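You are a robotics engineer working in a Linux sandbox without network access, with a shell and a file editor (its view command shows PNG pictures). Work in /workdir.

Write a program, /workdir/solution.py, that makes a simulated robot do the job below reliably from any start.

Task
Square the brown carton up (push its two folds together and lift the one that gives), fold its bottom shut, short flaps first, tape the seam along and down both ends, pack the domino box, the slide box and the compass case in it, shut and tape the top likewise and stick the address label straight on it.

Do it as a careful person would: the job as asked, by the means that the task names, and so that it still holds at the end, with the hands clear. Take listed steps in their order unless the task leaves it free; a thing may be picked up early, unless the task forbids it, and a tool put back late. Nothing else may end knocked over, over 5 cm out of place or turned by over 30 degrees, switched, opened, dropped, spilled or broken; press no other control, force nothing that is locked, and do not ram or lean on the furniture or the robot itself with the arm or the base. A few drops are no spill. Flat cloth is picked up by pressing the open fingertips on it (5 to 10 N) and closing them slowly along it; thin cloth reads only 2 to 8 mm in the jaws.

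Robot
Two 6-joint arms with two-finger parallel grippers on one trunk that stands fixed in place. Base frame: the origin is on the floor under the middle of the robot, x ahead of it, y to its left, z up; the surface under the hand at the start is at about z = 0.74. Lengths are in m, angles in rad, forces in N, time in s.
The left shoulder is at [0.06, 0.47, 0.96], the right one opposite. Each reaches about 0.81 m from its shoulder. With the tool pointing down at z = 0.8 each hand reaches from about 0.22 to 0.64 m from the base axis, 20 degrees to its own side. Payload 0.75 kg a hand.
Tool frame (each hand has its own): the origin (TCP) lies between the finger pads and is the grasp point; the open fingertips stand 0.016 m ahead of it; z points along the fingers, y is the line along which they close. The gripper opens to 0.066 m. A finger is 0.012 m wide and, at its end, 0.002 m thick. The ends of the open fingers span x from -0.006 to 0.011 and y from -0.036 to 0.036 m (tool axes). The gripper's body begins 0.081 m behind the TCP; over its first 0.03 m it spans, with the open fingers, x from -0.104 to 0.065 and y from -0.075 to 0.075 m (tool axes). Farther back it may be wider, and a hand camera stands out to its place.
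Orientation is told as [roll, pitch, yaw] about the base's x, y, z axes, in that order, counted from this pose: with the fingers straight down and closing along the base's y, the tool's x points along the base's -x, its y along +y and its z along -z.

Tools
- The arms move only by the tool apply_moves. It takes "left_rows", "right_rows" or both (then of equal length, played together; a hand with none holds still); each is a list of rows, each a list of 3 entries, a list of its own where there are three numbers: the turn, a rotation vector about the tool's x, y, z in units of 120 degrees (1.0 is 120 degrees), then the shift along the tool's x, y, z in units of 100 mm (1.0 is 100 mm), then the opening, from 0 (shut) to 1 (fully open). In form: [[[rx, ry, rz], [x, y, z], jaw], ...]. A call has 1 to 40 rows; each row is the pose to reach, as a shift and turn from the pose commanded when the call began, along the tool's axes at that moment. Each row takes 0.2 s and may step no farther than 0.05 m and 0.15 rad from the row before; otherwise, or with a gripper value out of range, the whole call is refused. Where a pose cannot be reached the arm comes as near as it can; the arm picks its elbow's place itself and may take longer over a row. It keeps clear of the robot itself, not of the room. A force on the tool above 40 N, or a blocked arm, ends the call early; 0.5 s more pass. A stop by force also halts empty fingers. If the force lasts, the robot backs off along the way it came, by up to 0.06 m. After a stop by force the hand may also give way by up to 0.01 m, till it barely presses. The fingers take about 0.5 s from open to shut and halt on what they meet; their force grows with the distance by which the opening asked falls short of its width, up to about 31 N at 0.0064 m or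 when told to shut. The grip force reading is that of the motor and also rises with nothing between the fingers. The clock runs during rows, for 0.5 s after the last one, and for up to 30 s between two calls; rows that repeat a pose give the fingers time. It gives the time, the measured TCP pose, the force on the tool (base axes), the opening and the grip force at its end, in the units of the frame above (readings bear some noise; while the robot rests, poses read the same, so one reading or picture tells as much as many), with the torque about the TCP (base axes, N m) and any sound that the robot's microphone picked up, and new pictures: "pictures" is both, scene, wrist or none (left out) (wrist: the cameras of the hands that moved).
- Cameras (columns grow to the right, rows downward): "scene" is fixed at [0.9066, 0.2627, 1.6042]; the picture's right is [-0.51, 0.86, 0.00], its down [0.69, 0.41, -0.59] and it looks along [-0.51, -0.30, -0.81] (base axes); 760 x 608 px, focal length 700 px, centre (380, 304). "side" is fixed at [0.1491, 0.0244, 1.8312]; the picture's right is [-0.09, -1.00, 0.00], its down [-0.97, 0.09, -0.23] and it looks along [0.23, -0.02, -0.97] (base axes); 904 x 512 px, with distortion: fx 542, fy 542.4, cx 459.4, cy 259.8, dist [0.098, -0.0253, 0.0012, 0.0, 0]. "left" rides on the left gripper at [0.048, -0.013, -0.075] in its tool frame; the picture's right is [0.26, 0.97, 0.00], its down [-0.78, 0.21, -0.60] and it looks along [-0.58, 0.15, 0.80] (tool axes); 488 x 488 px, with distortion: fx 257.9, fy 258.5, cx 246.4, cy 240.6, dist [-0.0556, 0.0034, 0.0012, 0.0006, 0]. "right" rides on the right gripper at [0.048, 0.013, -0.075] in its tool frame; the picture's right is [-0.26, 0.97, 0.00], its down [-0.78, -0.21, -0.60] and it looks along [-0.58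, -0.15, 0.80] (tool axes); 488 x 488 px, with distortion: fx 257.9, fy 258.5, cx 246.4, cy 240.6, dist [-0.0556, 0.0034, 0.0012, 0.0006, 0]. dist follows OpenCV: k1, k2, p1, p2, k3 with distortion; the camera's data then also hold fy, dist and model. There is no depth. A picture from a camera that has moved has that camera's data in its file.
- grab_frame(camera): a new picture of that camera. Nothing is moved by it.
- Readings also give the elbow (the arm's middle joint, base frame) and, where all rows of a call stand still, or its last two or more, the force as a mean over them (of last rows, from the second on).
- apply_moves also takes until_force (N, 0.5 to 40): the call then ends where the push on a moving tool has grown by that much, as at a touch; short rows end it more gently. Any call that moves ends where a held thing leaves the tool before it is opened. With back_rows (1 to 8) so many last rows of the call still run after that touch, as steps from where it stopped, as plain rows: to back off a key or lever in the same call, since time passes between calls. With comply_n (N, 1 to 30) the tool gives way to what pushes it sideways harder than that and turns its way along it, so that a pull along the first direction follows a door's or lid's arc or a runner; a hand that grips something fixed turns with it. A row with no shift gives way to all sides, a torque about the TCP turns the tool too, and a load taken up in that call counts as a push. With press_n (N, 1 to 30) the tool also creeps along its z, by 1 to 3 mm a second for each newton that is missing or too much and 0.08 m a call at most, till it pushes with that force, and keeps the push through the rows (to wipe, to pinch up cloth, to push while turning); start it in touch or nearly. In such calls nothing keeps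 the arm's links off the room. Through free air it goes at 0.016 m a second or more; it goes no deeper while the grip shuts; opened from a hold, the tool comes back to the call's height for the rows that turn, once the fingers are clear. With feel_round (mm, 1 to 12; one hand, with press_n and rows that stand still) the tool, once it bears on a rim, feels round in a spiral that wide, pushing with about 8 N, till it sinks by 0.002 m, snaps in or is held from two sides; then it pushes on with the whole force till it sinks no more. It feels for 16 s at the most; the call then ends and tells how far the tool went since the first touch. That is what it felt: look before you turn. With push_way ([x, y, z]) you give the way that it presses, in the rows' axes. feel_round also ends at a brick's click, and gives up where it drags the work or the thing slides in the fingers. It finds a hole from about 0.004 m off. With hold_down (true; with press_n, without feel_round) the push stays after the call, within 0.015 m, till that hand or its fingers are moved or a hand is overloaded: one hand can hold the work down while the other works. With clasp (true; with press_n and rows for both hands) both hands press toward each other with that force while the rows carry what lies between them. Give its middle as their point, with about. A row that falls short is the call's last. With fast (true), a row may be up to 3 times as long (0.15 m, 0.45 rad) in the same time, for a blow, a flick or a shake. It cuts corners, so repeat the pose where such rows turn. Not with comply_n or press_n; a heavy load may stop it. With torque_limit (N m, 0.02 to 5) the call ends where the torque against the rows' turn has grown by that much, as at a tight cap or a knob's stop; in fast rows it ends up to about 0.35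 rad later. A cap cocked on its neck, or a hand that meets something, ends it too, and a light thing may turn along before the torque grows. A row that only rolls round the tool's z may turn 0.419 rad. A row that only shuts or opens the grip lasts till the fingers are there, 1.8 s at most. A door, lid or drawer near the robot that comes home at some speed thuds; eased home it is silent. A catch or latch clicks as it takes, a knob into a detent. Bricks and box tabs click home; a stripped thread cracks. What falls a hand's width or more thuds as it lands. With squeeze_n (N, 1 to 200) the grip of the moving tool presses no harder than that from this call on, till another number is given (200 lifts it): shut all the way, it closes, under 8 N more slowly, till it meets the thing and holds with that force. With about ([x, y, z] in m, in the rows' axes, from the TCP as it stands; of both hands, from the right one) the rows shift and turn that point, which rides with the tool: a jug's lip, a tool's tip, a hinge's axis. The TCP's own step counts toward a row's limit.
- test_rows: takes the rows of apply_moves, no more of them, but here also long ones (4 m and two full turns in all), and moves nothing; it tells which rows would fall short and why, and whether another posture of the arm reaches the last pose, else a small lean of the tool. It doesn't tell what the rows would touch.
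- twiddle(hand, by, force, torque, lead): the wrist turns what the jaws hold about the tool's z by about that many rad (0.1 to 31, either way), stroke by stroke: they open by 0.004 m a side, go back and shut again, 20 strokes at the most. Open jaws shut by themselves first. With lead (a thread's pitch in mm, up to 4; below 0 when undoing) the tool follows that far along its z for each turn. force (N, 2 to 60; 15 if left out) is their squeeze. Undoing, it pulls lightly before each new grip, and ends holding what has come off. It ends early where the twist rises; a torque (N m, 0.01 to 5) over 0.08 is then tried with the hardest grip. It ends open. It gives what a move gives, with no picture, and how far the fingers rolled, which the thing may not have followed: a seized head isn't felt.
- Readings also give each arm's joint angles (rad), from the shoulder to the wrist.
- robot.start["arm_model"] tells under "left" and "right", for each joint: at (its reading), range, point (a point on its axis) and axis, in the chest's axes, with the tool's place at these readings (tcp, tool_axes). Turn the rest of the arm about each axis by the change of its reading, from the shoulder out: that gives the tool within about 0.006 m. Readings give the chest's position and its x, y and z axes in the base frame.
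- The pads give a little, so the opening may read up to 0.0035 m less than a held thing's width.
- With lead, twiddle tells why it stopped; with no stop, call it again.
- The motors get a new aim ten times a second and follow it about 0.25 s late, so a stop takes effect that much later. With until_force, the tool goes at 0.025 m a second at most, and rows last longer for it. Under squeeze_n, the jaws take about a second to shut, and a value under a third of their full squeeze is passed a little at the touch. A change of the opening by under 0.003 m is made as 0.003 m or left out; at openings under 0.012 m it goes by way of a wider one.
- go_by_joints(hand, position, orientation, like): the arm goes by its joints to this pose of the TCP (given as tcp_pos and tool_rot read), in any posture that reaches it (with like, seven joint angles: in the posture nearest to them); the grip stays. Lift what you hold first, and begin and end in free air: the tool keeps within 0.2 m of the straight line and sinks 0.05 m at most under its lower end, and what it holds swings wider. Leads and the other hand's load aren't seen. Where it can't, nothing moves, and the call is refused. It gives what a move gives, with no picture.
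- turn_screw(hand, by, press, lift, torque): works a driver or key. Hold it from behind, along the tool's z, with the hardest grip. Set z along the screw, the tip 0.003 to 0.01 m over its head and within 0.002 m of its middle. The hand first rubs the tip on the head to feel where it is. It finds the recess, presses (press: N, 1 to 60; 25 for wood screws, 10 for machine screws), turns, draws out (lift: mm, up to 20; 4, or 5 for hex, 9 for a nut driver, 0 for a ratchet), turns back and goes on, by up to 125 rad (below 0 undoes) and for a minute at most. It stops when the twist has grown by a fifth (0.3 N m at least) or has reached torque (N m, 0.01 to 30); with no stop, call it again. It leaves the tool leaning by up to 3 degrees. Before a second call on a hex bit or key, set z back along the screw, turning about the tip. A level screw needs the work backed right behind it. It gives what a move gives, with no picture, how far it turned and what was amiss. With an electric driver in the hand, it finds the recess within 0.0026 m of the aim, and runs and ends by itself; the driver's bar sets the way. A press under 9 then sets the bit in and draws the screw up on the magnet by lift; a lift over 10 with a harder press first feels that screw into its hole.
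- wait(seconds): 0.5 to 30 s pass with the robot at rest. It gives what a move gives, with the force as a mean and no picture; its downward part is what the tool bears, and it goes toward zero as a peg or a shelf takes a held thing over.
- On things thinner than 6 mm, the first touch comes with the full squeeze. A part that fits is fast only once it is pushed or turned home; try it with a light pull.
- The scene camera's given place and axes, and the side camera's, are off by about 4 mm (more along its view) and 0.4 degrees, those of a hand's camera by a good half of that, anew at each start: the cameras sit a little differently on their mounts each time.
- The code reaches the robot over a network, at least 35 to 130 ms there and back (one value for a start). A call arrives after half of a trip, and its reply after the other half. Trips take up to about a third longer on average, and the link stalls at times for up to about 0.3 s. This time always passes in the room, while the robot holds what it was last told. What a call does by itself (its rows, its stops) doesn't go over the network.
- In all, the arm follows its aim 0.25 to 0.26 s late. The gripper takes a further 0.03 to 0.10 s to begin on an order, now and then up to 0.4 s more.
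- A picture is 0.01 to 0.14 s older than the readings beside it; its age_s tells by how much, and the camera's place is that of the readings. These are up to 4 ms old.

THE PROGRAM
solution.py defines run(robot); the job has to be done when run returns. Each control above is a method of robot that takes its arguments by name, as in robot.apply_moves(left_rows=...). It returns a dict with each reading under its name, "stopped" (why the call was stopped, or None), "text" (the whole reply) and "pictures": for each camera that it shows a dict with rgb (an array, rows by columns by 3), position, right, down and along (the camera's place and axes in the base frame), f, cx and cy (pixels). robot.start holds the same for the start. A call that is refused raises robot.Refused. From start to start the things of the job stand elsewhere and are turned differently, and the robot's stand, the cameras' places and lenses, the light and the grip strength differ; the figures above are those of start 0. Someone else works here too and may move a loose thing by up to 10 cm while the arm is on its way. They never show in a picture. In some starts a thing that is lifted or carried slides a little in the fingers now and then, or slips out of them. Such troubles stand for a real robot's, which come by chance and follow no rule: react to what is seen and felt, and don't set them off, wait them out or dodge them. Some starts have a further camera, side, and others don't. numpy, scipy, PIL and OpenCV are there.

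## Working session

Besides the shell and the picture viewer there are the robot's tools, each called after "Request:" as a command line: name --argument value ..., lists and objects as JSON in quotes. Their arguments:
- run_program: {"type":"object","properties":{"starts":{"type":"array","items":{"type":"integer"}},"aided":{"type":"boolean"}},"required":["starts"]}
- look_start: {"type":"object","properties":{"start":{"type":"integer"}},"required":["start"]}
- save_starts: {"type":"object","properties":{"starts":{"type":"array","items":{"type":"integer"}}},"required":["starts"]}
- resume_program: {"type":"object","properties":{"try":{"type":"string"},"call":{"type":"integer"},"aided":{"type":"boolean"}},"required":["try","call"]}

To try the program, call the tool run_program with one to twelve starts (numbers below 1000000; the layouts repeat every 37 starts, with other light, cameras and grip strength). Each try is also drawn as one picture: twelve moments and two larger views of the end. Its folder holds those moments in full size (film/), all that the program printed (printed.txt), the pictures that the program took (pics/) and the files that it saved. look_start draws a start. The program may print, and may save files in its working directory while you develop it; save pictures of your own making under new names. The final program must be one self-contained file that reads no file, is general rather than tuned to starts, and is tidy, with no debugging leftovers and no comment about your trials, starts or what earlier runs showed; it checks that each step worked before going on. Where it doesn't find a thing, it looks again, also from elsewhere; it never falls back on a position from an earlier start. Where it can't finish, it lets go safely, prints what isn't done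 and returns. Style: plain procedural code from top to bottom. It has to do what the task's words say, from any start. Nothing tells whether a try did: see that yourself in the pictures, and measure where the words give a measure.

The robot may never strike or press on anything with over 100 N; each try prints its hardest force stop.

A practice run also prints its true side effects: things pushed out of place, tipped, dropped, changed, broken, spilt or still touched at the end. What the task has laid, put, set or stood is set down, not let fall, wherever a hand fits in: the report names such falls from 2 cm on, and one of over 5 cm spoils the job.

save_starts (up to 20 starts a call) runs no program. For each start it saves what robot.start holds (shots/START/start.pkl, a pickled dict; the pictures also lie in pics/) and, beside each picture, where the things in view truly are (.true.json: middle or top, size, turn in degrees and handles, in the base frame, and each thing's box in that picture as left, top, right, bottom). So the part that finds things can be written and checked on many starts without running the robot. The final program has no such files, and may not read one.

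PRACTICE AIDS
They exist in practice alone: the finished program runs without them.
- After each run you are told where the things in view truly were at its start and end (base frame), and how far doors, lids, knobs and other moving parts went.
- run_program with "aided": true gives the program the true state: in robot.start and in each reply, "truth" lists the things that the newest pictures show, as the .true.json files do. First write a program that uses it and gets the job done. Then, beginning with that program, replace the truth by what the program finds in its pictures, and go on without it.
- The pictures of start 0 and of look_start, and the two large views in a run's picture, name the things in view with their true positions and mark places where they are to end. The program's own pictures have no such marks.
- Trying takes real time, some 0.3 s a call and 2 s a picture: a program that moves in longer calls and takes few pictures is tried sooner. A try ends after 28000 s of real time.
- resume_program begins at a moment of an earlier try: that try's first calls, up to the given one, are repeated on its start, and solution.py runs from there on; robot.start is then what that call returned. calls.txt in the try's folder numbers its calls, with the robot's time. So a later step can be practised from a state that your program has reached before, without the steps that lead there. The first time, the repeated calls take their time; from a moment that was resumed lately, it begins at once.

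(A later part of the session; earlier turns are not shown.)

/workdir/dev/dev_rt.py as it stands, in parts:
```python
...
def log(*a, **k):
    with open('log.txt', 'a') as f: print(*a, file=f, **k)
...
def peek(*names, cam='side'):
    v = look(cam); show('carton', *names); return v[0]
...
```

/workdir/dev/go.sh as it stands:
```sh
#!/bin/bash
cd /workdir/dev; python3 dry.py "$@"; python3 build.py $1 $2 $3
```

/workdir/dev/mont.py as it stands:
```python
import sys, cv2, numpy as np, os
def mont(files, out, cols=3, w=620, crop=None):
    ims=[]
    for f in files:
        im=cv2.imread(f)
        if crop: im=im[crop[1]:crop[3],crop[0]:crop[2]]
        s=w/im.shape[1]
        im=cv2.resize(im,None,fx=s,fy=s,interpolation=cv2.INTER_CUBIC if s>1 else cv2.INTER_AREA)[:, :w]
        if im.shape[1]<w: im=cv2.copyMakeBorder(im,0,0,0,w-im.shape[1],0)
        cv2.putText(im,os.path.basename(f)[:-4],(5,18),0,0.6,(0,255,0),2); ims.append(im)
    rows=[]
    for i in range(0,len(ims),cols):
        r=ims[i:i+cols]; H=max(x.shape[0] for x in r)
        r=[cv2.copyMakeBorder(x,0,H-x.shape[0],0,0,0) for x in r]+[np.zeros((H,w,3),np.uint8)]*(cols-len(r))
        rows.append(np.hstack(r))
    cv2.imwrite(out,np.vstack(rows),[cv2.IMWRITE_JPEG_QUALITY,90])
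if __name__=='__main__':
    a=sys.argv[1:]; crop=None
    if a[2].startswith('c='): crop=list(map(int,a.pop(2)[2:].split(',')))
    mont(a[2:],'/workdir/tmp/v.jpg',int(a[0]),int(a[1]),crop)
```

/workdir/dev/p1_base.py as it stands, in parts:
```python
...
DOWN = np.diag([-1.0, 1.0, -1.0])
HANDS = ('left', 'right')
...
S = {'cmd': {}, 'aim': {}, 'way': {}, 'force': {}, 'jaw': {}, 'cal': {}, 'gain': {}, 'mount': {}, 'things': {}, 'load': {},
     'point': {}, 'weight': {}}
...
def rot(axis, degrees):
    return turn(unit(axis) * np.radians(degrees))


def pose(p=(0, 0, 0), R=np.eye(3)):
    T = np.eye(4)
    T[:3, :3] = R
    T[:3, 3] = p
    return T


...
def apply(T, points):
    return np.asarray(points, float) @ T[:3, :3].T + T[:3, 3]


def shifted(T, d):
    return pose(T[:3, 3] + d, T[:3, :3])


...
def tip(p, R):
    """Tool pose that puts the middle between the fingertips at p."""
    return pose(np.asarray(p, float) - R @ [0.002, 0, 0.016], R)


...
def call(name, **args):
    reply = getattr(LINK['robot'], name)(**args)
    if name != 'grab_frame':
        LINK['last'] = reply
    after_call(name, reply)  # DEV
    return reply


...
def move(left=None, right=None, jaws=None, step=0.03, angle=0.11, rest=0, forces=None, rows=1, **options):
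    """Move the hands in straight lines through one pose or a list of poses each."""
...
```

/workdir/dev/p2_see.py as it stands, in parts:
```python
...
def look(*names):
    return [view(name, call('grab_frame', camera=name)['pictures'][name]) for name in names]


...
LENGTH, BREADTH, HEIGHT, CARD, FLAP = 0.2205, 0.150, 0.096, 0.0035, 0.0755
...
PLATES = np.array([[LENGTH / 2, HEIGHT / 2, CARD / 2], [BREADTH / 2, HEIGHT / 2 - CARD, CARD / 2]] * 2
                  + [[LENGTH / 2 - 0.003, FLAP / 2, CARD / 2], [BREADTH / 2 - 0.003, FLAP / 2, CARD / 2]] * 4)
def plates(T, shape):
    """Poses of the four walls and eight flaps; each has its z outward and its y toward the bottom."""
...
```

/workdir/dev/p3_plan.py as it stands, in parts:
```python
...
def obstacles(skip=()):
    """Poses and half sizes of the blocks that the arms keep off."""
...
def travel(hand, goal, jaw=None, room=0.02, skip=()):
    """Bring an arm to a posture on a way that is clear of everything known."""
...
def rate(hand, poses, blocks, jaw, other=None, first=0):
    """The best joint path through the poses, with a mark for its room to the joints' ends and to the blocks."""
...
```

```bash
cd /workdir/dev; cat p2_see.py; cat dry.py lg.sh pm.sh
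```

```text
# ----------------------------------------------------------------- cameras

FIXED_PRIOR = np.r_[[0.005] * 3, np.radians([0.4] * 3)]
TABLE_COLOUR, CARD_COLOUR = np.array([119, 100, 84]), np.array([188, 150, 104])


def view(name, picture):
    """A picture with what is needed to place its camera."""
    axes = np.column_stack([picture['right'], picture['down'], picture['along']])
    u, _, vt = np.linalg.svd(axes)
    v = {'name': name, 'rgb': np.asarray(picture['rgb'], np.float32) * S['gain'].get(name, 1), 'told': pose(picture['position'], u @ vt),
         'f': np.array([picture['f'], picture.get('fy', picture['f'])]),
         'c': np.array([picture['cx'], picture['cy']]), 'dist': np.array(picture.get('dist', np.zeros(5)), float),
         'q': {hand: joints(hand) for hand in HANDS}, 'width': {hand: width(hand) for hand in HANDS}}
    if name in HANDS:
        v['told'] = inv(read_pose(name, LINK['last'])) @ v['told']
    v['T'] = camera_pose(v, S['cal'][name])
    return v


def camera_pose(v, cal):
    if v['name'] in HANDS:
        return fk(v['name'], v['q'][v['name']], cal) @ v['told'] @ small(cal[12:])
    return v['told'] @ small(cal)


def look(*names):
    return [view(name, call('grab_frame', camera=name)['pictures'][name]) for name in names]


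def fixed_cameras():
    return [name for name in ('side', 'scene') if name in S['cal']]


def project(v, points, T=None):
    T = v['T'] if T is None else T
    p = (np.asarray(points, float) - T[:3, 3]) @ T[:3, :3]
    z = np.maximum(p[..., 2], 1e-4)
    x, y = p[..., 0] / z, p[..., 1] / z
    k1, k2, p1, p2, k3 = v['dist']
    r = np.minimum(x * x + y * y, 3.0)
    g = 1 + r * (k1 + r * (k2 + r * k3))
    return np.stack([x * g + 2 * p1 * x * y + p2 * (r + 2 * x * x),
                     y * g + p1 * (r + 2 * y * y) + 2 * p2 * x * y], -1) * v['f'] + v['c']


def inside(v, pixels, border=0):
    rows, cols = v['rgb'].shape[:2]
    return np.all((pixels >= border) & (pixels <= [cols - 1 - border, rows - 1 - border]), -1)


def rays(v, pixels):
    K = np.array([[v['f'][0], 0, v['c'][0]], [0, v['f'][1], v['c'][1]], [0, 0, 1]])
    xy = cv2.undistortPoints(np.asarray(pixels, float).reshape(-1, 1, 2), K, v['dist'])[:, 0]
    return np.c_[xy, np.ones(len(xy))] @ v['T'][:3, :3].T


def on_level(v, pixels, z):
    d = rays(v, pixels)
    return v['T'][:3, 3] + d * ((z - v['T'][2, 3]) / d[:, 2:])


def sample(image, pixels):
    """Image values at fractional pixels."""
    flat = pixels.reshape(-1, 2)[:, ::-1].T
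    if image.ndim == 2:
        return map_coordinates(image, flat, order=1, mode='nearest').reshape(pixels.shape[:-1])
    return np.stack([sample(image[..., k], pixels) for k in range(image.shape[2])], -1)


def hsv(rgb):
    rgb = np.asarray(rgb, np.float32)
    out = cv2.cvtColor(rgb.reshape(-1, 1, 3) / 255, cv2.COLOR_RGB2HSV).reshape(rgb.shape)
    return out[..., 0], out[..., 1], out[..., 2]


def balance(views, points, colour, rank=50):
    """Set a camera's colour balance so that these points, at that rank of yellowness, have the given colour."""
    seen = []
    for v in views:
        pixels = project(v, points)
        seen.append(sample(v['rgb'], pixels[inside(v, pixels, 2) & ~behind_arms(v, points, 0.015)]))
    seen = np.vstack(seen) + 1
    seen = seen[(seen[:, 0] > 1.03 * seen[:, 1]) & (seen[:, 1] > seen[:, 2])]
    if len(seen) < 20:
        return
    seen = seen[np.argsort(seen[:, 1] / seen[:, 2])][len(seen) * (rank - 20) // 100:len(seen) * (rank + 20) // 100]
    gain = (colour / (np.median(seen / seen[:, 1:2], 0) * np.median(seen[:, 1]))).astype(np.float32)
    S['gain'][views[0]['name']] = S['gain'].get(views[0]['name'], 1) * gain
    for v in views:
        v['rgb'] = v['rgb'] * gain
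        v.pop('soft', None)


def is_card(rgb):
    r, g, b = np.moveaxis(np.log(rgb + 1), -1, 0)
    return (r - g > 0.11) & (r - g < 0.36) & (g - b > 0.26) & (g - b < 0.62) & (g > 3.8)


def is_robot(rgb):
    _, s, v = hsv(rgb)
    return (v < 0.17) | ((s < 0.14) & (v < 0.5))


def arm_balls(hand, q, opening):
    """An arm and its hand as balls: centres and radii. The fingers' balls come first."""
    F = chain(hand, q)
    parts = [[x, side * (opening / 2 + y), z, r] for side in (-1, 1) for x, y, z, r in (
        (0.002, 0.002, 0.011, 0.006), (0.002, 0.005, 0, 0.010), (0.002, 0.008, -0.014, 0.014),
        (0.002, 0.012, -0.031, 0.019), (-0.012, 0.016, -0.052, 0.017), (0.014, 0.016, -0.052, 0.017),
        (0, 0.016, -0.07, 0.02))]
    parts += [[x, y, -0.089, 0.018] for x in (-0.017, 0.017) for y in (-0.062, -0.035, 0, 0.035, 0.062)]
    parts += [[0.054, 0.013 * SIGN[hand], -0.081, 0.013], [-0.084, 0, -0.117, 0.029], [-0.045, 0, -0.12, 0.018],
              [0, 0, -0.12, 0.032], [0, 0, -0.155, 0.036], [0, 0, -0.195, 0.04]]
    parts = np.array(parts)
    fore = apply(F[2], [[0, 0, z] for z in np.arange(0, 0.28, 0.034)])
    upper = apply(F[1], [[0, 0, z] for z in np.arange(0, 0.31, 0.05)])
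    return np.vstack([apply(F[5], parts[:, :3]), fore, upper]), np.r_[parts[:, 3], [0.038] * 9, [0.045] * 7]


def behind_arms(v, points, slack=0.004):
    """Which points the arms hide from a camera."""
    eye = v['T'][:3, 3]
    d = points - eye
    far = np.linalg.norm(d, axis=1)
    hidden = np.zeros(len(points), bool)
    for hand in HANDS:
        centres, radii = arm_balls(hand, v['q'][hand], v['width'][hand])
        if hand == v['name']:
            centres, radii = centres[:14], radii[:14] - slack
        along = (d / far[:, None]) @ (centres - eye).T
        off = np.sum((centres - eye) ** 2, 1) - along ** 2
        hidden |= np.any((along > 0) & (along < far[:, None]) & (off < (radii + slack) ** 2), 1)
    return hidden


def hits(eye, points, poses, halves):
    """For the ray to each point and each block: at what share of the way it enters (inf if never)."""
    R = poses[:, :3, :3]
    o = np.einsum('bi,bij->bj', eye - poses[:, :3, 3], R)
    d = np.einsum('ni,bij->nbj', points - eye, R) + 1e-12
    a, b = (-halves - o) / d, (halves - o) / d
    enter, leave = np.minimum(a, b).max(2), np.maximum(a, b).min(2)
    return np.where((enter < leave) & (enter > 0), enter, np.inf)


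def block_corners(poses, halves):
    signs = np.array([[i, j, k] for i in (-1, 1) for j in (-1, 1) for k in (-1, 1)])
    return np.array([apply(T, signs * half) for T, half in zip(poses, halves)])


def level_map(v, image, centre, reach, z, cell):
    """An image resampled on a level plane; zero where the camera doesn't see it."""
    ticks = np.arange(-round(reach / cell), round(reach / cell) + 1) * cell
    points = np.stack(np.broadcast_arrays(centre[0] + ticks[None], centre[1] + ticks[:, None], z), -1)
    pixels = project(v, points).astype(np.float32)
    return cv2.remap(image.astype(np.float32), pixels[..., 0], pixels[..., 1], cv2.INTER_LINEAR)


def colour_votes(v, colour):
    """Per pixel: 1 for the colour, -1 for another, 0 where the robot is."""
    rgb = cv2.GaussianBlur(v['rgb'], (0, 0), 1.0)
    votes = np.where(colour(rgb), 1.0, -1.0)
    arms = np.zeros(votes.shape, np.uint8)
    for hand in HANDS:
        centres, radii = arm_balls(hand, v['q'][hand], v['width'][hand])
        depths = (centres - v['T'][:3, 3]) @ v['T'][:3, 2]
        for pixel, radius, depth in zip(project(v, centres), radii, depths):
            if depth > 0.02 and np.abs(pixel).max() < 3000:
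                cv2.circle(arms, tuple(pixel.astype(int).tolist()), int((radius + 0.012) / depth * v['f'][0]), 1, -1)
    _, s, value = hsv(rgb)
    votes[(arms > 0) & (votes < 0) & ((s < 0.22) | (value < 0.3))] = 0
    return votes


def search(views, votes, solids, centre, reach, yaws, cell=0.004):
    """Best place on the table for a shape (convex solids about its foot): x, y, yaw, match."""
    z = TABLE + np.mean([solid[:, 2].mean() for solid in solids])
    half = int(1.5 * max(np.abs(solid).max() for solid in solids) / cell) + 10
    maps = [level_map(v, vote, centre, reach + half * cell, z, cell) for v, vote in zip(views, votes)]
    best = (0, 0, 0, -np.inf)
    for yaw in yaws:
        score, total = 0, 0
        for v, seen in zip(views, maps):
            eye, mask = v['T'][:3, 3], np.zeros((2 * half + 1,) * 2, np.uint8)
            for solid in solids:
                d = apply(planar(*centre[:2], yaw), solid) - eye
                flat = (eye + d * (z - eye[2]) / d[:, 2:])[:, :2] - centre[:2]
                hull = cv2.convexHull(np.round((flat / cell + half) * 8).astype(np.int32))
                cv2.fillConvexPoly(mask, hull, 1, shift=3)
            halo = cv2.dilate(mask, np.ones((9, 9), np.uint8)) - mask
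            template = mask / mask.sum() - 0.6 * halo / halo.sum()
            score = score + cv2.matchTemplate(seen, template.astype(np.float32), cv2.TM_CCORR)
            total += 1.6
        row, col = np.unravel_index(np.argmax(score), score.shape)
        if score[row, col] / total > best[3]:
            middle = (len(score) - 1) / 2
            best = (centre[0] + (col - middle) * cell, centre[1] + (row - middle) * cell, yaw, score[row, col] / total)
    return best


def find_edges(v, points, outward, along, colour, window):
    """Near each projected edge point, the step out of the colour: pixel, normal, found, could be seen."""
    if 'soft' not in v:
        v['soft'] = cv2.GaussianBlur(v['rgb'].astype(np.float32), (0, 0), 0.8)
    pixels = project(v, points)
    t = project(v, points + 1e-3 * along) - pixels
    n = t[:, ::-1] * [1, -1] / (np.linalg.norm(t, axis=1)[:, None] + 1e-9)
    n *= np.where(np.sum(n * (project(v, points + 1e-3 * outward) - pixels), 1) < 0, -1, 1)[:, None]
    offsets = np.arange(-2 * window - 6, 2 * window + 7) / 2
    line = pixels[:, None] + offsets[:, None] * n[:, None]
    profile = sample(v['soft'], line)
    own, robot, shown = colour(profile), is_robot(profile), inside(v, line, 1)
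    a, b = profile[:, 4:-8], profile[:, 8:-4]
    step = np.linalg.norm(a - b, axis=2) / (np.linalg.norm(a + b, axis=2) / 2 + 60)
    valid = own[:, :-12] & shown[:, :-12] & shown[:, 12:] & ~(robot[:, 12:] & (window > 5))
    score = step * valid * np.where(own[:, 12:], 0.7, 1) * np.exp(-0.5 * (offsets[6:-6] / window) ** 2)
    k = np.clip(score.argmax(1), 1, score.shape[1] - 2)
    low, top, high = (step[np.arange(len(k)), k + i] for i in (-1, 0, 1))
    found = (score[np.arange(len(k)), k] > 0.035) & (top >= 0.97 * low) & (top >= 0.97 * high)
    fine = np.clip((high - low) / (2 * np.maximum(2 * top - low - high, 1e-6)), -1, 1)
    middle = len(offsets) // 2
    return pixels + (offsets[6:-6][k] + fine / 2)[:, None] * n, n, found, shown[:, middle] & ~robot[:, middle - 6]


def refine(views, model, outline, x, sigma, windows, cameras=None):
    """Fit the numbers x of a model to edges. Gives x, its spread and each view's share of edges found.

    model(x) gives the poses of its bodies, outline(poses, view, window) the edge points to look for.
    """
    x, start, free = np.array(x, float), np.array(x, float), np.flatnonzero(sigma)
    sigma = np.asarray(sigma, float)[free]
    cameras = cameras or (lambda _: [v['T'] for v in views])
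    for window in windows:
        poses, matches = model(x), []
        for v, T in zip(views, cameras(x)):
            v['T'] = T
            body, local, outward, along, colour = outline(poses, v, window)
            points, outward, along = (np.einsum('nij,nj->ni', poses[body, :3, :3], a) for a in (local, outward, along))
            pixels, n, found, shown = find_edges(v, points + poses[body, :3, 3], outward, along, colour, window)
            matches.append((body[found], np.c_[local, np.ones(len(local))][found], pixels[found], n[found], shown.sum()))

        def misses(x):
            poses = model(x)
            return [np.sum((project(v, np.einsum('nij,nj->ni', poses[body, :3], local), T) - pixels) * n, 1)
                    for v, T, (body, local, pixels, n, _) in zip(views, cameras(x), matches)]

        r = np.concatenate(misses(x))
        J = np.column_stack([(np.concatenate(misses(x + 1e-5 * np.eye(len(x))[j])) - r) / 1e-5 for j in free]) * sigma
        now, change = (x - start)[free] / sigma, np.zeros(len(free))
        for scale in np.geomspace(window, max(0.7, window / 6), 8):
            w = 0.5 / (1 + ((r + J @ change) / scale) ** 2) ** 2 / max(1.0, scale)
            H = J.T @ (w[:, None] * J) + np.eye(len(free))
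            change = -np.linalg.solve(H, J.T @ (w * r) + now)
        x[free] += change * sigma
    spread = np.zeros(len(x))
    spread[free] = np.sqrt(np.diag(np.linalg.inv(H))) * sigma
    counts = np.array([[np.sum(np.abs(r) < 1.5), match[4]] for r, match in zip(misses(x), matches)])
    for v, T in zip(views, cameras(x)):
        v['T'] = T
    return x, spread, counts


def face_edges(poses, halves, v, faces, spacing):
    """Points along the rims of faces (block, axis, side) that the camera sees, and whether a block lies beyond."""
    body, local, outward, along = [], [], [], []
    for b, axis, side in faces:
        for k in range(3):
            if k != axis:
                m = 3 - k - axis
                count = max(2, int(2 * halves[b, m] / spacing))
                for s in (-1, 1):
                    p = np.zeros((count, 3))
                    p[:, axis], p[:, k] = side * halves[b, axis], s * halves[b, k]
                    p[:, m] = np.linspace(-1, 1, count) * (halves[b, m] - 0.005)
                    body += [b] * count
                    local.append(p)
                    outward += [s * np.eye(3)[k]] * count
                    along += [np.eye(3)[m]] * count
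    body, local, outward, along = np.array(body), np.vstack(local), np.array(outward), np.array(along)
    eye = v['T'][:3, 3]
    points, inner, outer = (np.einsum('nij,nj->ni', poses[body, :3, :3], local + d * outward) + poses[body, :3, 3]
                            for d in (0, -0.003, 0.007))
    keep = inside(v, project(v, points), 2) & ((points - eye) @ v['T'][:3, 2] > 0.02) & ~behind_arms(v, points)
    keep &= (hits(eye, inner, poses, halves).min(1) > 0.995) & (hits(eye, points, poses, halves * 0.98).min(1) > 0.98)
    beyond = hits(eye, outer, poses, halves)
    return body[keep], local[keep], outward[keep], along[keep], beyond[keep]


# -------------------------------------------------------------- the carton

LENGTH, BREADTH, HEIGHT, CARD, FLAP = 0.2205, 0.150, 0.096, 0.0035, 0.0755
# The carton's x runs along its long walls, its z toward its bottom. The walls are front (-y), right,
# back and left. Its shape is the angle of its corners, then the inward angles of the four bottom
# flaps and the four top flaps.
FLAT = np.r_[np.radians(2), np.zeros(8)]
ON_FRONT = np.column_stack([X, Z, -Y])
PLATES = np.array([[LENGTH / 2, HEIGHT / 2, CARD / 2], [BREADTH / 2, HEIGHT / 2 - CARD, CARD / 2]] * 2
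                  + [[LENGTH / 2 - 0.003, FLAP / 2, CARD / 2], [BREADTH / 2 - 0.003, FLAP / 2, CARD / 2]] * 4)


def plates(T, shape):
    """Poses of the four walls and eight flaps; each has its z outward and its y toward the bottom."""
    slant = np.array([np.cos(shape[0]), np.sin(shape[0]), 0])
    runs = [X, slant, -X, -slant]
    middles = [-slant * BREADTH / 2, X * LENGTH / 2, slant * BREADTH / 2, -X * LENGTH / 2]
    out = []
    for run, middle in zip(runs, middles):
        normal = np.array([run[1], -run[0], 0])
        out.append(T @ pose(middle + normal * CARD / 2, np.column_stack([run, Z, normal])))
    for k, angle in enumerate(shape[1:]):
        end = 1 if k < 4 else -1
        hinge = pose([0, end * PLATES[k % 4, 1], 0], turn([-end * angle, 0, 0]))
        out.append(out[k % 4] @ hinge @ pose([0, end * FLAP / 2, 0]))
    return np.array(out)


def carton_outline(poses, v, window):
    """Edges of the carton to look for: at first only its outline, later also the clear edges within."""
    eye = v['T'][:3, 3]
    facing = np.einsum('bi,bi->b', eye - poses[:, :3, 3], poses[:, :3, 2])
    facing /= np.linalg.norm(eye - poses[:, :3, 3], axis=1)
    faces = [(b, 2, np.sign(f)) for b, f in enumerate(facing) if abs(f) > 0.12]
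    body, local, outward, along, beyond = face_edges(poses, PLATES, v, faces, 0.012)
    keep = np.isinf(beyond.min(1))
    if window <= 5:
        other = poses[beyond.argmin(1), :3, 2]
        hinged = np.where(body < 4, outward[:, 0] == 0, outward[:, 1] * np.where(body < 8, 1, -1) < 0)
        creased = np.abs(np.sum(other * poses[body, :3, 2], 1)) < 0.8
        keep |= creased | ((body >= 4) & ~hinged)
    return body[keep], local[keep], outward[keep], along[keep], is_card


def lying(x, y, yaw, corner):
    """The carton's pose when it lies on its front wall, with its middle over x, y."""
    return planar(x, y, yaw, TABLE + CARD + BREADTH / 2 * np.sin(corner)) @ pose(R=ON_FRONT)


def find_flat_carton(views):
    """x, y and yaw of the flat carton, with its short top panel toward the robot's left."""
    solids = block_corners(plates(lying(0, 0, 0, FLAT[0]), FLAT), PLATES) - TABLE * Z
    for v in views:
        balance([v], lattice((0.25, 0.65), (-0.5, 0.45), TABLE, 40), TABLE_COLOUR, 30)
    votes = [colour_votes(v, is_card) for v in views]
    x, y, yaw, _ = search(views, votes, solids, np.array([0.42, 0.0]), 0.26, np.radians(np.arange(-170, -10, 5)), 0.006)
    return search(views, votes, solids, np.array([x, y]), 0.02, yaw + np.radians(np.arange(-4, 5)))


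def calibrate(groups, places, windows):
    """Fit arms and cameras to groups of pictures, each of the flat carton at one place."""
    names = list(S['cal'])
    priors = [ARM_PRIOR if name in HANDS else FIXED_PRIOR for name in names]
    cuts = np.cumsum([len(prior) for prior in priors])
    views = [v for group in groups for v in group]
    for k, group in enumerate(groups):
        for v in group:
            v['group'] = k

    def model(x):
        return np.vstack([plates(lying(*place, FLAT[0]), FLAT) for place in x[cuts[-1]:].reshape(-1, 3)])

    def outline(poses, v, window):
        body, *rest = carton_outline(poses[12 * v['group']:12 * v['group'] + 12], v, window)
        return body + 12 * v['group'], *rest

    def cameras(x):
        cal = dict(zip(names, np.split(x, cuts)))
        return [camera_pose(v, cal[v['name']]) for v in views]

    start = np.r_[np.zeros(cuts[-1]), np.ravel(places)]
    x, spread, counts = refine(views, model, outline, start, np.r_[np.concatenate(priors), [0.02, 0.02, 0.05] * len(groups)],
                               windows, cameras)
    S['cal'] = dict(zip(names, np.split(x, cuts)))
    return x[cuts[-1]:].reshape(-1, 3), spread, counts

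"""dry.py EXP RUN MARK"""
import sys
exec(open('/workdir/dev/sim.py').read())
exec(compile(open('/workdir/dev/'+sys.argv[1]).read(),sys.argv[1],'exec'))
VERBOSE=len(sys.argv)>4
r=fake_at(sys.argv[2],sys.argv[3])
for h in HANDS: S['force'].setdefault(h,np.zeros(3))
try: experiment(r); print('dry ok, t=%.0f'%r.t)
except Exception: print(traceback.format_exc()[-500:])
#!/bin/bash
# lg.sh [n lines] : log of the newest run
d=$(ls -d /workdir/runs/* | tail -1); cut -c1-${2:-200} $d/log.txt | tail -${1:-60}
#!/bin/bash
# pm.sh COLS WIDTH SED-RANGE [crop] [pattern]: montage of the newest run's pictures
d=$(ls -d /workdir/runs/* | tail -1); rm -f /workdir/tmp/v.jpg
python3 /workdir/dev/mont.py $1 $2 $4 $(ls $d/pics/*$5*.png | sed -n "$3")
```

```bash
cd /workdir/dev; cat x4.py x5.py x9.py; ls ../runs/027_start9 ../runs/027_start9/pics | head -60; tail -30 ../runs/027_start9/log.txt | cut -c1-220
```

```text
def experiment(robot):
    F=planar(*S['flat']); u=F[:3,0]; half=(LENGTH+BREADTH)/2
    T0=aimed('right')
    def at(t):
        a=np.radians([90,t]); return shifted(T0,0.15*(np.diff(np.cos(a))*u+np.diff(np.sin(a))*Z))
    last=90
    for t,f in ((110,12),(131,5),(110,3),(92,0)):
        move(right=[at(x) for x in np.linspace(last,t,5)[1:]],step=0.008,forces={'right':-f*Z-1*u}); last=t; peek(cam='right' if t>120 else 'side')
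    look('right')
    move(right=shifted(aimed('right'),0.015*u+0.03*Z),step=0.01,forces={'right':0*Z}); peek(); call('wait',seconds=15); peek(); park('right'); peek(); look('scene'); move(jaws={'left':1}); mark('square')
ROLLER=np.array([0.141,-0.05,0])
def gun_at(p,t,lean):
    a=np.radians(lean); x=-Z*np.cos(a)-t*np.sin(a); z=np.cross(x,-t*np.cos(a)+Z*np.sin(a)); R=np.column_stack([x,np.cross(z,x),z]); return pose(p-R@ROLLER,R)
def gunlog(G):
    t=LINK.get('truth',{}).get('blue tape gun')
    if t:
        off=np.array([-0.004,0.0015,0]); T=tool('right')@inv(G)
        log('     gun in nominal grip: centre',np.round(apply(inv(T),t['centre']+off)*1000),'handle',np.round(apply(inv(T),t['handles'][0]+off)*1000),'roller(kin)',np.round(apply(T,ROLLER),3),'torque',LINK['last']['right_ft_torque'])
    for n,t in LINK.get('truth',{}).items():
        if 'tape' in n and 'gun' not in n: log('    ',t)
def experiment(robot):
    del S['things']['unknown']
    gun=planar(0.450,-0.3025,np.radians(10),0.769)
    G=pose([-0.058,-0.017,-0.008],DOWN)
    reach('right',shifted(gun@G,0.1*Z),1); look('right')
    move(right=gun@G,step=0.015); settle(right=gun@G); look('right'); grip(right=0,rest=6); peek('gun'); gunlog(G)
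    move(right=shifted(gun@G,0.1*Z),step=0.01,forces={'right':3.4*Z}); peek('gun'); gunlog(G); look('right','scene')
    t=-X; p=np.array([0.5,-0.08,TABLE+0.0105+0.0125])
    S['things']['low']=([pose([0.5,0,TABLE])],[np.array([0.3,0.7,0.2])])
    move(right=shifted(gun@G,0.26*Z+0.1*Y))
    q=nearest('right',gun_at(p+0.04*Z,t,10)@G,S['aim']['right']); log(np.degrees(S['aim']['right']),np.degrees(q))
    swing({'right':q},speed=0.5); del S['things']['low']
    peek('gun'); gunlog(G); look('right','scene')
    R=frame([0,-0.4,-1],[1,0,0])
    reach('left',tip([0.45,0.12,0.80],R),0); move(left=tip([0.45,0.12,0.75],R),step=0.01); move(forces={'left':-10*Z})
    look('left'); move(jaws={'left':0}); mark('gun')
def experiment(robot):
    for k in ('point','weight'): S.setdefault(k,{})
    del S['things']['unknown']
    y=0.0
    for name,R,jaw,dz in (('upright',frame(-Z,Y),0,0),('lean x 40',frame([0,0.64,-0.77],X),0.85,0.0035),('lean y 40',frame([0,0.64,-0.77],Y),0,0.001)):
        log(name); LINK['quiet']=True
        p=np.array([0.45,-0.08,0.7525+dz])
        reach('right',tip(p+0.04*Z,R),jaw); move(right=tip(p,R),step=0.008); LINK['quiet']=False
        move(forces={'right':-10*Z},rows=3); peek()
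        move(right=tip(p+0.025*Y,R),step=0.004); peek()
        move(right=tip(p,R),step=0.004); peek()
        LINK['quiet']=True
        move(right=tip(p+0.04*Z,R),forces={'right':0*Z})
../runs/027_start9:
calls.txt
film
film.png
keep_129_fit.pkl
log.txt
mark_stood.pkl
pics
printed.txt
raw.pkl
solution.py

../runs/027_start9/pics:
144_side.json
144_side.png
146_side.json
146_side.png
150_side.json
150_side.png
152_side.json
152_side.png
158_side.json
158_side.png
159_scene.json
159_scene.png
160_left.json
160_left.png
161_right.json
161_right.png
shift [-inf, -inf, np.float64(0.23), np.float64(0.23), -inf, -inf, -inf, -inf]
#109 t=167 | l [0.345 0.425 1.15 ] e[1 0 1] r[-0.4 -0.6 -0. ] F[3 0 1] w65.9 | r [ 0.363 -0.176 1.03 ] e[ 1 -1 -2] r[-0.4 0.1 -0.2] F[-1 0 1] w65.9
#110 t=176 | r [ 0.291 -0.072 0.921] e[-2 1 30] r[-0. 0.6 -0.1] F[ 0 -3 1] w33.1
#111 t=177
#112 t=179 | r [ 0.392 -0.073 0.889] e[ 0 -1 -1] r[ 0.3 0.5 -0.5] F[-1 -2 1] w33.1
#113 t=181 | r [ 0.392 -0.072 0.89 ] e[ 0 0 -1] r[ 0.2 0.3 -0.2] F[-1 -2 1] w2.7
     C [0.451, -0.033, 0.742] yaw -89.0 tilt 0 corner 76 76 bottom 0,-0,0,0 top 0,-0,0,0
#115 t=182 | r [ 0.392 -0.073 0.918] e[ 0 -1 -3] r[-0.1 0.4 -0.3] F[ 1 3 -4] w2.7
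     C [0.45, -0.035, 0.769] yaw -89.0 tilt 0 corner 76 76 bottom 0,-0,0,0 top 0,-0,0,0
#117 t=191 | r [ 0.377 -0.146 0.969] e[ 9 4 25] r[-8.2 -4.9 7.9] F[5 4 0] w2.7
#118 t=192
     C [0.455, -0.02, 0.886] yaw 157.0 tilt 89 corner 80 80 bottom 0,-0,0,0 top ?,-0,0,0
#120 t=194 | r [ 0.368 -0.149 0.92 ] e[0 1 1] r[ 0.1 -0.1 0. ] F[0 0 3] w2.7
     C [0.456, -0.019, 0.865] yaw 157.0 tilt 90 corner 80 80 bottom 0,-0,0,0 top ?,-0,0,0
#122 t=196 | r [ 0.368 -0.15 0.92 ] e[0 0 1] r[-0.1 0. 0. ] F[-1 -2 -1] w26.6
#123 t=198 | r [ 0.369 -0.149 1.022] e[ 1 1 -1] r[-0.2 0.2 -0.2] F[ 0 0 -1] w26.6
  FIT [ 0.411 -0.085  0.865] yaw 157.1 shape [80  2  0  1  2  0  0  0  0] match 0.47 edges 57/85 105/152 124/158 85/109
      err mean [-3.3  0.1  1.4] max dev [1.3 1.7 0.5]
     C [0.456, -0.02, 0.864] yaw 157.0 tilt 90 corner 79 79 bottom 0,-0,0,0 top 0,-0,-0,?
== MARK stood 130
```

```bash
cd /workdir/runs/027_start9; sed -n '108,120p' calls.txt | cut -c1-300; cat printed.txt | head; cd /workdir/dev; cat sim.py; python3 mont.py 4 350 ../runs/027_start9/pics/158_side.png ../runs/027_start9/pics/159_scene.png ../runs/027_start9/pics/160_left.png ../runs/027_start9/pics/161_right.png
```

```text
108 164.2 s apply_moves
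109 167.2 s apply_moves
110 175.9 s apply_moves
111 176.6 s apply_moves
112 179.0 s apply_moves
113 180.6 s apply_moves
114 180.6 s grab_frame
115 182.0 s apply_moves
116 182.1 s grab_frame
117 190.7 s apply_moves
118 192.0 s apply_moves
119 192.1 s grab_frame
120 193.7 s apply_moves
"""dry run: a kinematic stand-in for the robot"""
exec(open('/workdir/dev/off.py').read())
class Fake:
    def __init__(s, start):
        s.start=start; s.t=0; s.q={h:np.delete(start[h+'_joint angles'],2) for h in HANDS}; s.cmd={h:read_pose(h,start) for h in HANDS}; s.jaw={h:1 for h in HANDS}
    def reply(s):
        r={'time_s':s.t,'stopped':None,'text':'','pictures':s.start['pictures']}
        for h in HANDS:
            q=s.q[h]+sag(h,s.q[h]); T=fk(h,q,NOMINAL)
            r.update({h+'_joint angles':np.insert(q,2,0),h+'_tcp_pos':T[:3,3],h+'_tool_rot':Rotation.from_matrix(T[:3,:3]@DOWN).as_euler('xyz'),h+'_width':0.066*s.jaw[h],h+'_wrist_force':np.zeros(3),h+'_mean force':np.zeros(3),h+'_gripper_force':0,h+'_ft_torque':np.zeros(3)})
        return r
    def go_by_joints(s,hand,position,orientation,like):
        T=pose(position,Rotation.from_euler('xyz',orientation).as_matrix()@DOWN); s.cmd[hand]=T; s.q[hand]=nearest(hand,T,np.delete(like,2),NOMINAL); s.t+=0.7; return s.reply()
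    def apply_moves(s,**k):
        for h in HANDS:
            if h+'_rows' in k:
                B=P=s.cmd[h]
                for r,p,j in k[h+'_rows']:
                    T=B@pose(np.array(p)/10,turn(np.array(r)*np.radians(120))); d,a=gap(P,T); P=T
                    assert d<=0.05 and a<=0.15,(d,a)
                    q=nearest(h,T,s.q[h],NOMINAL)
                    if q is None: print('unreachable row',h)
                    else: s.q[h]=q
                    s.jaw[h]=j
                s.cmd[h]=P; n=len(k[h+'_rows'])
        s.t+=0.2*n+0.5; return s.reply()
    def wait(s,seconds): s.t+=seconds; return s.reply()
    def grab_frame(s,camera): return {'pictures':s.start['pictures']}
def fake(st): return Fake(pickle.load(open(f'/workdir/shots/{st}/start.pkl','rb')))
def fake_at(run,name):
    S.update(pickle.load(open(glob.glob(f'/workdir/runs/{run}*/mark_{name}.pkl')[0],'rb')))
    st=pickle.load(open('/workdir/shots/0/start.pkl','rb')); st.update(S['last']); r=Fake(st); r.cmd=dict(S['cmd']); r.jaw=dict(S['jaw']); LINK.update(robot=r,last=st); return r

def fit_carton(views, doubt, reach=0.12): note_carton(S['carton']); return 1
```

View /workdir/tmp/v.jpg

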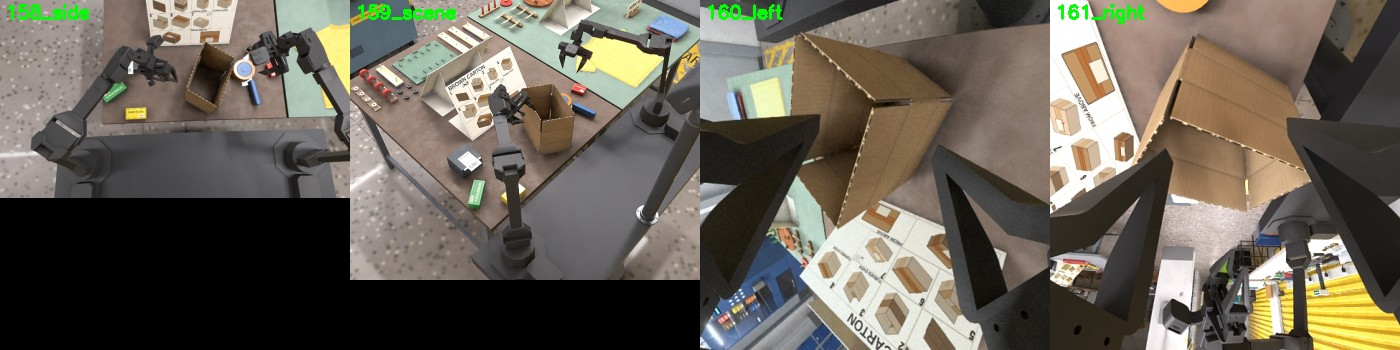

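```bash
cd /workdir/dev; cat > x10.py <<'E'
def flap_face(k, angle):
    """Frame at the middle of a flap's hinge, with y along the flap and z out of its outer face."""
    wall = plates(S['carton'], S['shape'])[k % 4]
    end = 1 if k < 8 else -1
    return wall @ pose([0, end * PLATES[k % 4, 1], 0], rot(Z, 90 - 90 * end) @ rot(X, -angle))
def touch(face, spot, R, opening=0.0):
    n = face[:3, 2]
    return tip(apply(face, [*spot, CARD / 2]) + n * (0.0055 * abs(n @ R[:, 0]) + (0.002 + opening / 2) * abs(n @ R[:, 1])), R)
def leanings(leans=(10, 25, 40, 55), step=30):
    return [rot(Z, a) @ rot(Y, l) @ rot(Z, r - a) @ DOWN for a in range(0, 360, step) for l in leans for r in range(0, 360, step)]
def plan_fold(hand, k, angles, spot, n=6):
    poses, halves = S['things']['carton']
    others = [i for i in range(12) if i != k and i != k % 4]
    S['things']['rest'] = (poses[others], halves[others])
    blocks = obstacles(['carton']); del S['things']['rest']
    faces = [flap_face(k, a) for a in angles]
    out = []
    for R in leanings():
        if R[:, 2] @ faces[1][:3, 2] > 0.3: continue
        path = [touch(f, spot, R) for f in faces]
        path.insert(0, shifted(path[0], 0.05 * Z))
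        mark, q = rate(hand, path, blocks, 0)
        if q is not None: out.append((mark + 0.1 * -(R[:, 2] @ faces[1][:3, 2]), q, path))
    return sorted(out, key=lambda o: -o[0])[:n]
def experiment(robot):
    angles = [-20, 0, 20, 40, 60, 75, 90, 100]
    P = {}
    for hand, k in (('left', 5), ('right', 7)):
        log(k, flap_face(k, 0)[:3, 3])
        o = plan_fold(hand, k, angles, (0, 0.055))
        for m, q, p in o: log(hand, round(m, 2), p[0][:3, 2], p[0][:3, 1], np.degrees(q[0]).round())
        P[hand] = o[0]
    for h in HANDS: travel(h, P[h][1][0], 0, 0.012)
    move(*(P[h][2][1] for h in HANDS)); peek()
    move(*(P[h][2][2:5] for h in HANDS), step=0.008); peek()
    move(*(P[h][2][5:8] for h in HANDS), step=0.008); peek()
    move(*(P[h][2][8] for h in HANDS), step=0.008); peek(); look('scene')
    move(*(P[h][2][7:2:-1] + [P[h][2][0]] for h in HANDS), step=0.012); peek()
    call('wait', seconds=10); peek(); look('scene')
E
time ./go.sh x10.py 027 stood v
```

```text
5 [ 0.3085 -0.0407  0.9102]
left 0.53 [ 0.7094 -0.4096 -0.5736] [ 0.4967 -0.2868  0.8192] [ 81.  16.  93. -63.  46.  -6.]
left 0.5 [ 0.366  -0.2113 -0.9063] [0.9297 0.0406 0.366 ] [ 73.  25.  65. -21.  71. -15.]
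left 0.45 [ 0.5567 -0.3214 -0.766 ] [0.8245 0.1013 0.5567] [ 77.  18.  81. -38.  55.  -0.]
left 0.43 [ 0.7094 -0.4096 -0.5736] [-0.6814 -0.6066 -0.4096] [  81.   15.   95.  -64.   45. -125.]
left 0.42 [ 0.7094 -0.4096 -0.5736] [0.6814 0.6066 0.4096] [ 81.  15.  94. -63.  46.  54.]
left 0.42 [ 0.7094 -0.4096 -0.5736] [-0.6802 -0.1846 -0.7094] [  80.   15.   95.  -63.   45. -156.]
7 [ 0.5145 -0.1285  0.9096]
right 0.12 [ 0.      0.4226 -0.9063] [ 0.866  -0.4532 -0.2113] [ 26.  39.  42.  23.  88. 148.]
right 0.04 [ 0.1504  0.0868 -0.9848] [ 0.8594 -0.5038  0.0868] [ 34.  45.  27.   0.  98. 155.]
right 0.03 [ 0.1504  0.0868 -0.9848] [ 0.9886 -0.0066  0.1504] [ 34.  46.  25.   0.  99. 125.]
right -0.02 [ 0.366   0.2113 -0.9063] [ 0.8255 -0.5234  0.2113] [ 35.  26.  63.  -1.  66. 156.]
right -0.06 [ 0.2113  0.366  -0.9063] [ 0.866 -0.5    0.   ] [ 30.  29.  59.  14.  70. 148.]
right -0.12 [ 0.      0.4226 -0.9063] [-0.5     0.7849  0.366 ] [26. 41. 38. 23. 89. -1.]
#131 t=5 | l [ 0.276 -0.022 1.024] e[-1 1 5] r[-0.3 -0.2 -0.3] F[0 0 0] w0.0 | r [ 0.416 -0.242 1.074] e[ 0 -1 -8] r[-0.7 1.1 0.2] F[0 0 0] w66.0 
#132 t=13 | r [ 0.534 -0.147 1.019] e[ 1 2 -5] r[-0. 0.3 -0. ] F[0 0 0] w0.0 
#133 t=14 | l [ 0.276 -0.023 0.961] e[-1 1 -9] r[ 1. 0.2 -0.2] F[0 0 0] w0.0 | r [ 0.531 -0.149 0.979] e[-2 1 5] r[ 0.3 -0.4 0.2] F[0 0 0] w0.0 
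#135 t=16 | l [ 0.325 -0.056 0.958] e[ 1 -1 -5] r[ 0.3 0.2 -0. ] F[0 0 0] w0.0 | r [ 0.485 -0.12 0.973] e[-1 0 5] r[ 0.1 -0.4 -0. ] F[0 0 0] w0.0 
#137 t=18 | l [ 0.343 -0.065 0.915] e[ 1 1 -8] r[0.6 0.2 0. ] F[0 0 0] w0.0 | r [ 0.465 -0.107 0.919] e[-2 0 -9] r[-0.5 0.9 0.1] F[0 0 0] w0.0 
#139 t=19 | l [ 0.342 -0.063 0.903] e[ 0 2 -10] r[ 1. 0.3 -0. ] F[0 0 0] w0.0 | r [ 0.465 -0.107 0.909] e[-2 0 -9] r[-0.5 0.9 0.1] F[0 0 0] w0.0 
#142 t=22 | l [ 0.276 -0.022 1.024] e[-1 2 4] r[-0.2 -0. -0. ] F[0 0 0] w0.0 | r [ 0.535 -0.15 1.018] e[ 2 0 -5] r[-0.3 0.4 -0.2] F[0 0 0] w0.0 
#144 t=32 
dry ok, t=32
resume 027_start9 call 130
real	0m2.453s
user	0m2.621s
sys	0m0.072s
```

Request:
resume_program --try "027_start9" --call 130 --aided true

```text
start 9: the program ran to its end; ended at 241 s after 16 calls; force stops 0; side effects: none; picture: runs/028_start9/film.png
truly, at the start (base frame, m): brown carton middle [0.45, 0.067, 0.742], turned -90.0 degrees; domino box middle [0.402, 0.382, 0.758], turned 126.0 degrees; brown carton inside top [0.408, 0.067, 0.818], turned -90.0 degrees; slide box middle [0.284, 0.271, 0.758], turned -89.0 degrees; compass case middle [0.492, -0.448, 0.755], turned -164.0 degrees; address label middle [0.526, 0.308, 0.815], turned -90.0 degrees; brown carton back bottom flap middle [0.364, -0.082, 0.751], turned to 0.0 degrees (shut 90.0, open 0.0); label feeder middle [0.561, 0.307, 0.777], turned -90.0 degrees; brown carton back wall middle [0.45, -0.082, 0.751], turned to 178.0 degrees (shut 90.0, open 0.0); brown carton front bottom flap middle [0.364, 0.067, 0.742], turned to 0.0 degrees (shut 90.0, open 0.0); brown carton back top flap middle [0.536, -0.082, 0.751], turned to 0.0 degrees (shut 90.0, open 0.0); brown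 carton left bottom flap middle [0.368, 0.103, 0.748], turned to 0.0 degrees (shut 90.0, open 0.0); blue tape gun middle [0.454, -0.304, 0.769], turned 10.0 degrees; brown carton left wall middle [0.45, 0.103, 0.748], turned to 2.0 degrees (shut 90.0, open 0.0); brown carton front top flap middle [0.536, 0.067, 0.742], turned to 0.0 degrees (shut 90.0, open 0.0); brown carton left top flap middle [0.532, 0.103, 0.748], turned to 0.0 degrees (shut 90.0, open 0.0)
truly, at the end (base frame, m): brown carton middle [0.342, -0.086, 0.864], turned -152.0 degrees; domino box middle [0.402, 0.382, 0.758], turned 126.0 degrees; brown carton inside top [0.377, -0.154, 0.906], turned -152.0 degrees; slide box middle [0.284, 0.271, 0.758], turned -89.0 degrees; compass case middle [0.492, -0.448, 0.755], turned -164.0 degrees; address label middle [0.526, 0.308, 0.815], turned -90.0 degrees; brown carton front bottom flap middle [0.341, -0.085, 0.95], turned to -0.7 degrees (shut 90.0, open 0.0); brown carton left bottom flap middle [0.437, -0.112, 0.946], turned to 1.5 degrees (shut 90.0, open 0.0); brown carton left wall middle [0.438, -0.112, 0.864], turned to 59.6 degrees (shut 90.0, open 0.0); brown carton right bottom flap middle [0.24, -0.213, 0.946], turned to 0.9 degrees (shut 90.0, open 0.0); brown carton back bottom flap middle [0.336, -0.239, 0.95], turned to -0.3 degrees (shut 90.0, open 0.0); brown carton right wall middle [0.24, -0.214, 0.864], turned to 59.6 degrees (shut 90.0, open 0.0); brown carton front top flap middle [0.342, -0.086, 0.778], turned to -0.0 degrees (shut 90.0, open 0.0); brown carton left top flap middle [0.438, -0.112, 0.782], turned to 0.0 degrees (shut 90.0, open 0.0); brown carton back wall middle [0.336, -0.239, 0.864], turned to 120.4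 degrees (shut 90.0, open 0.0); blue tape gun middle [0.454, -0.304, 0.769], turned 10.0 degrees
truly, parts that move: brown carton back bottom flap turns from 90 (shut) to 0 (open) degrees: 0 at the start, -0.3 to 0 on the way, -0.3 at the end; brown carton back wall turns from 90 (shut) to 0 (open) degrees: 178 at the start, 45.6 to 178 on the way, 120.4 at the end; brown carton front bottom flap turns from 90 (shut) to 0 (open) degrees: 0 at the start, -0.7 to 0 on the way, -0.7 at the end; brown carton back top flap turns from 90 (shut) to 0 (open) degrees: 0 at the start, 0 to 0.3 on the way, 0.3 at the end; brown carton left bottom flap turns from 90 (shut) to 0 (open) degrees: 0 at the start, 0 to 2.2 on the way, 1.5 at the end; brown carton left wall turns from 90 (shut) to 0 (open) degrees: 2 at the start, 2 to 134.4 on the way, 59.6 at the end; brown carton front top flap turns from 90 (shut) to 0 (open) degrees: 0 at the start, 0 to 0.3 on the way, -0 at the end; brown carton left top flap turns from 90 (shut) to 0 (open) degrees: 0 at the start, 0 to 0 on the way, 0 at the end
```

```bash
cd /workdir/dev; ./lg.sh 16 190; ./pm.sh 4 340 '1,8p' c=330,40,670,260 side
```

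```text
right -0.06 [ 0.2113  0.366  -0.9063] [ 0.866 -0.5    0.   ] [ 30.  29.  59.  14.  70. 148.]
right -0.12 [ 0.      0.4226 -0.9063] [-0.5     0.7849  0.366 ] [26. 41. 38. 23. 89. -1.]
#131 t=212 | l [ 0.276 -0.024 1.019] e[-2 0 0] r[-0.1 0.5 0.1] F[ 1 -4 -1] w0.0 | r [ 0.415 -0.242 1.083] e[-1 -1 1] r[-0.1 0. 0.1] F[2 2 1] w65.5
#132 t=220 | r [ 0.534 -0.149 1.024] e[1 0 1] r[-0. -0.2 0.1] F[-3 -2 0] w0.0
#133 t=221 | l [ 0.277 -0.026 0.971] e[-1 -2 2] r[-0. 0.2 -0. ] F[-1 -2 2] w0.0 | r [ 0.533 -0.15 0.971] e[ 0 -1 -3] r[-0.3 0.2 0. ] F[8 5 0] w0.0
     C [0.456, -0.02, 0.864] yaw 157.0 tilt 90 corner 79 79 bottom 0,-0,0,0 top 0,-0,-0,0
#135 t=223 | l [ 0.325 -0.053 0.962] e[ 0 2 -1] r[-0. 0.2 -0.1] F[-2 4 1] w0.0 | r [ 0.487 -0.118 0.968] e[0 1 0] r[-0.3 -0. 0. ] F[6 4 1] w0.0
     C [0.393, -0.054, 0.864] yaw -168.0 tilt 90 corner 58 58 bottom -1,1,-0,2 top 0,-0,?,0
#137 t=225 | l [ 0.342 -0.066 0.922] e[-1 0 0] r[-0.1 0.2 0. ] F[-2 2 1] w0.0 | r [ 0.469 -0.109 0.929] e[ 2 -2 1] r[-0.2 -0.3 0.1] F[ 0 -1 2] w0.0
     C [0.342, -0.085, 0.864] yaw -152.0 tilt 90 corner 60 60 bottom -1,1,-0,2 top 0,?,0,0
#139 t=226 | l [ 0.342 -0.065 0.914] e[0 1 1] r[0.2 0. 0.2] F[ 0 -2 2] w0.0 | r [ 0.469 -0.108 0.921] e[ 1 -1 2] r[-0. -0.2 0. ] F[1 0 2] w0.0
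     C [0.342, -0.086, 0.864] yaw -152.0 tilt 90 corner 60 60 bottom -1,1,-0,2 top -0,?,0,0
#142 t=230 | l [ 0.279 -0.025 1.02 ] e[ 1 -1 0] r[-0.1 0.4 0. ] F[ 1 -5 0] w0.0 | r [ 0.533 -0.15 1.024] e[0 0 0] r[-0.1 -0.3 0. ] F[-6 -3 -3] w0.0
     C [0.342, -0.086, 0.864] yaw -152.0 tilt 90 corner 60 60 bottom -1,1,-0,2 top -0,?,?,0
#144 t=241
     C [0.342, -0.086, 0.864] yaw -152.0 tilt 90 corner 60 60 bottom -1,1,-0,2 top -0,?,?,0
```

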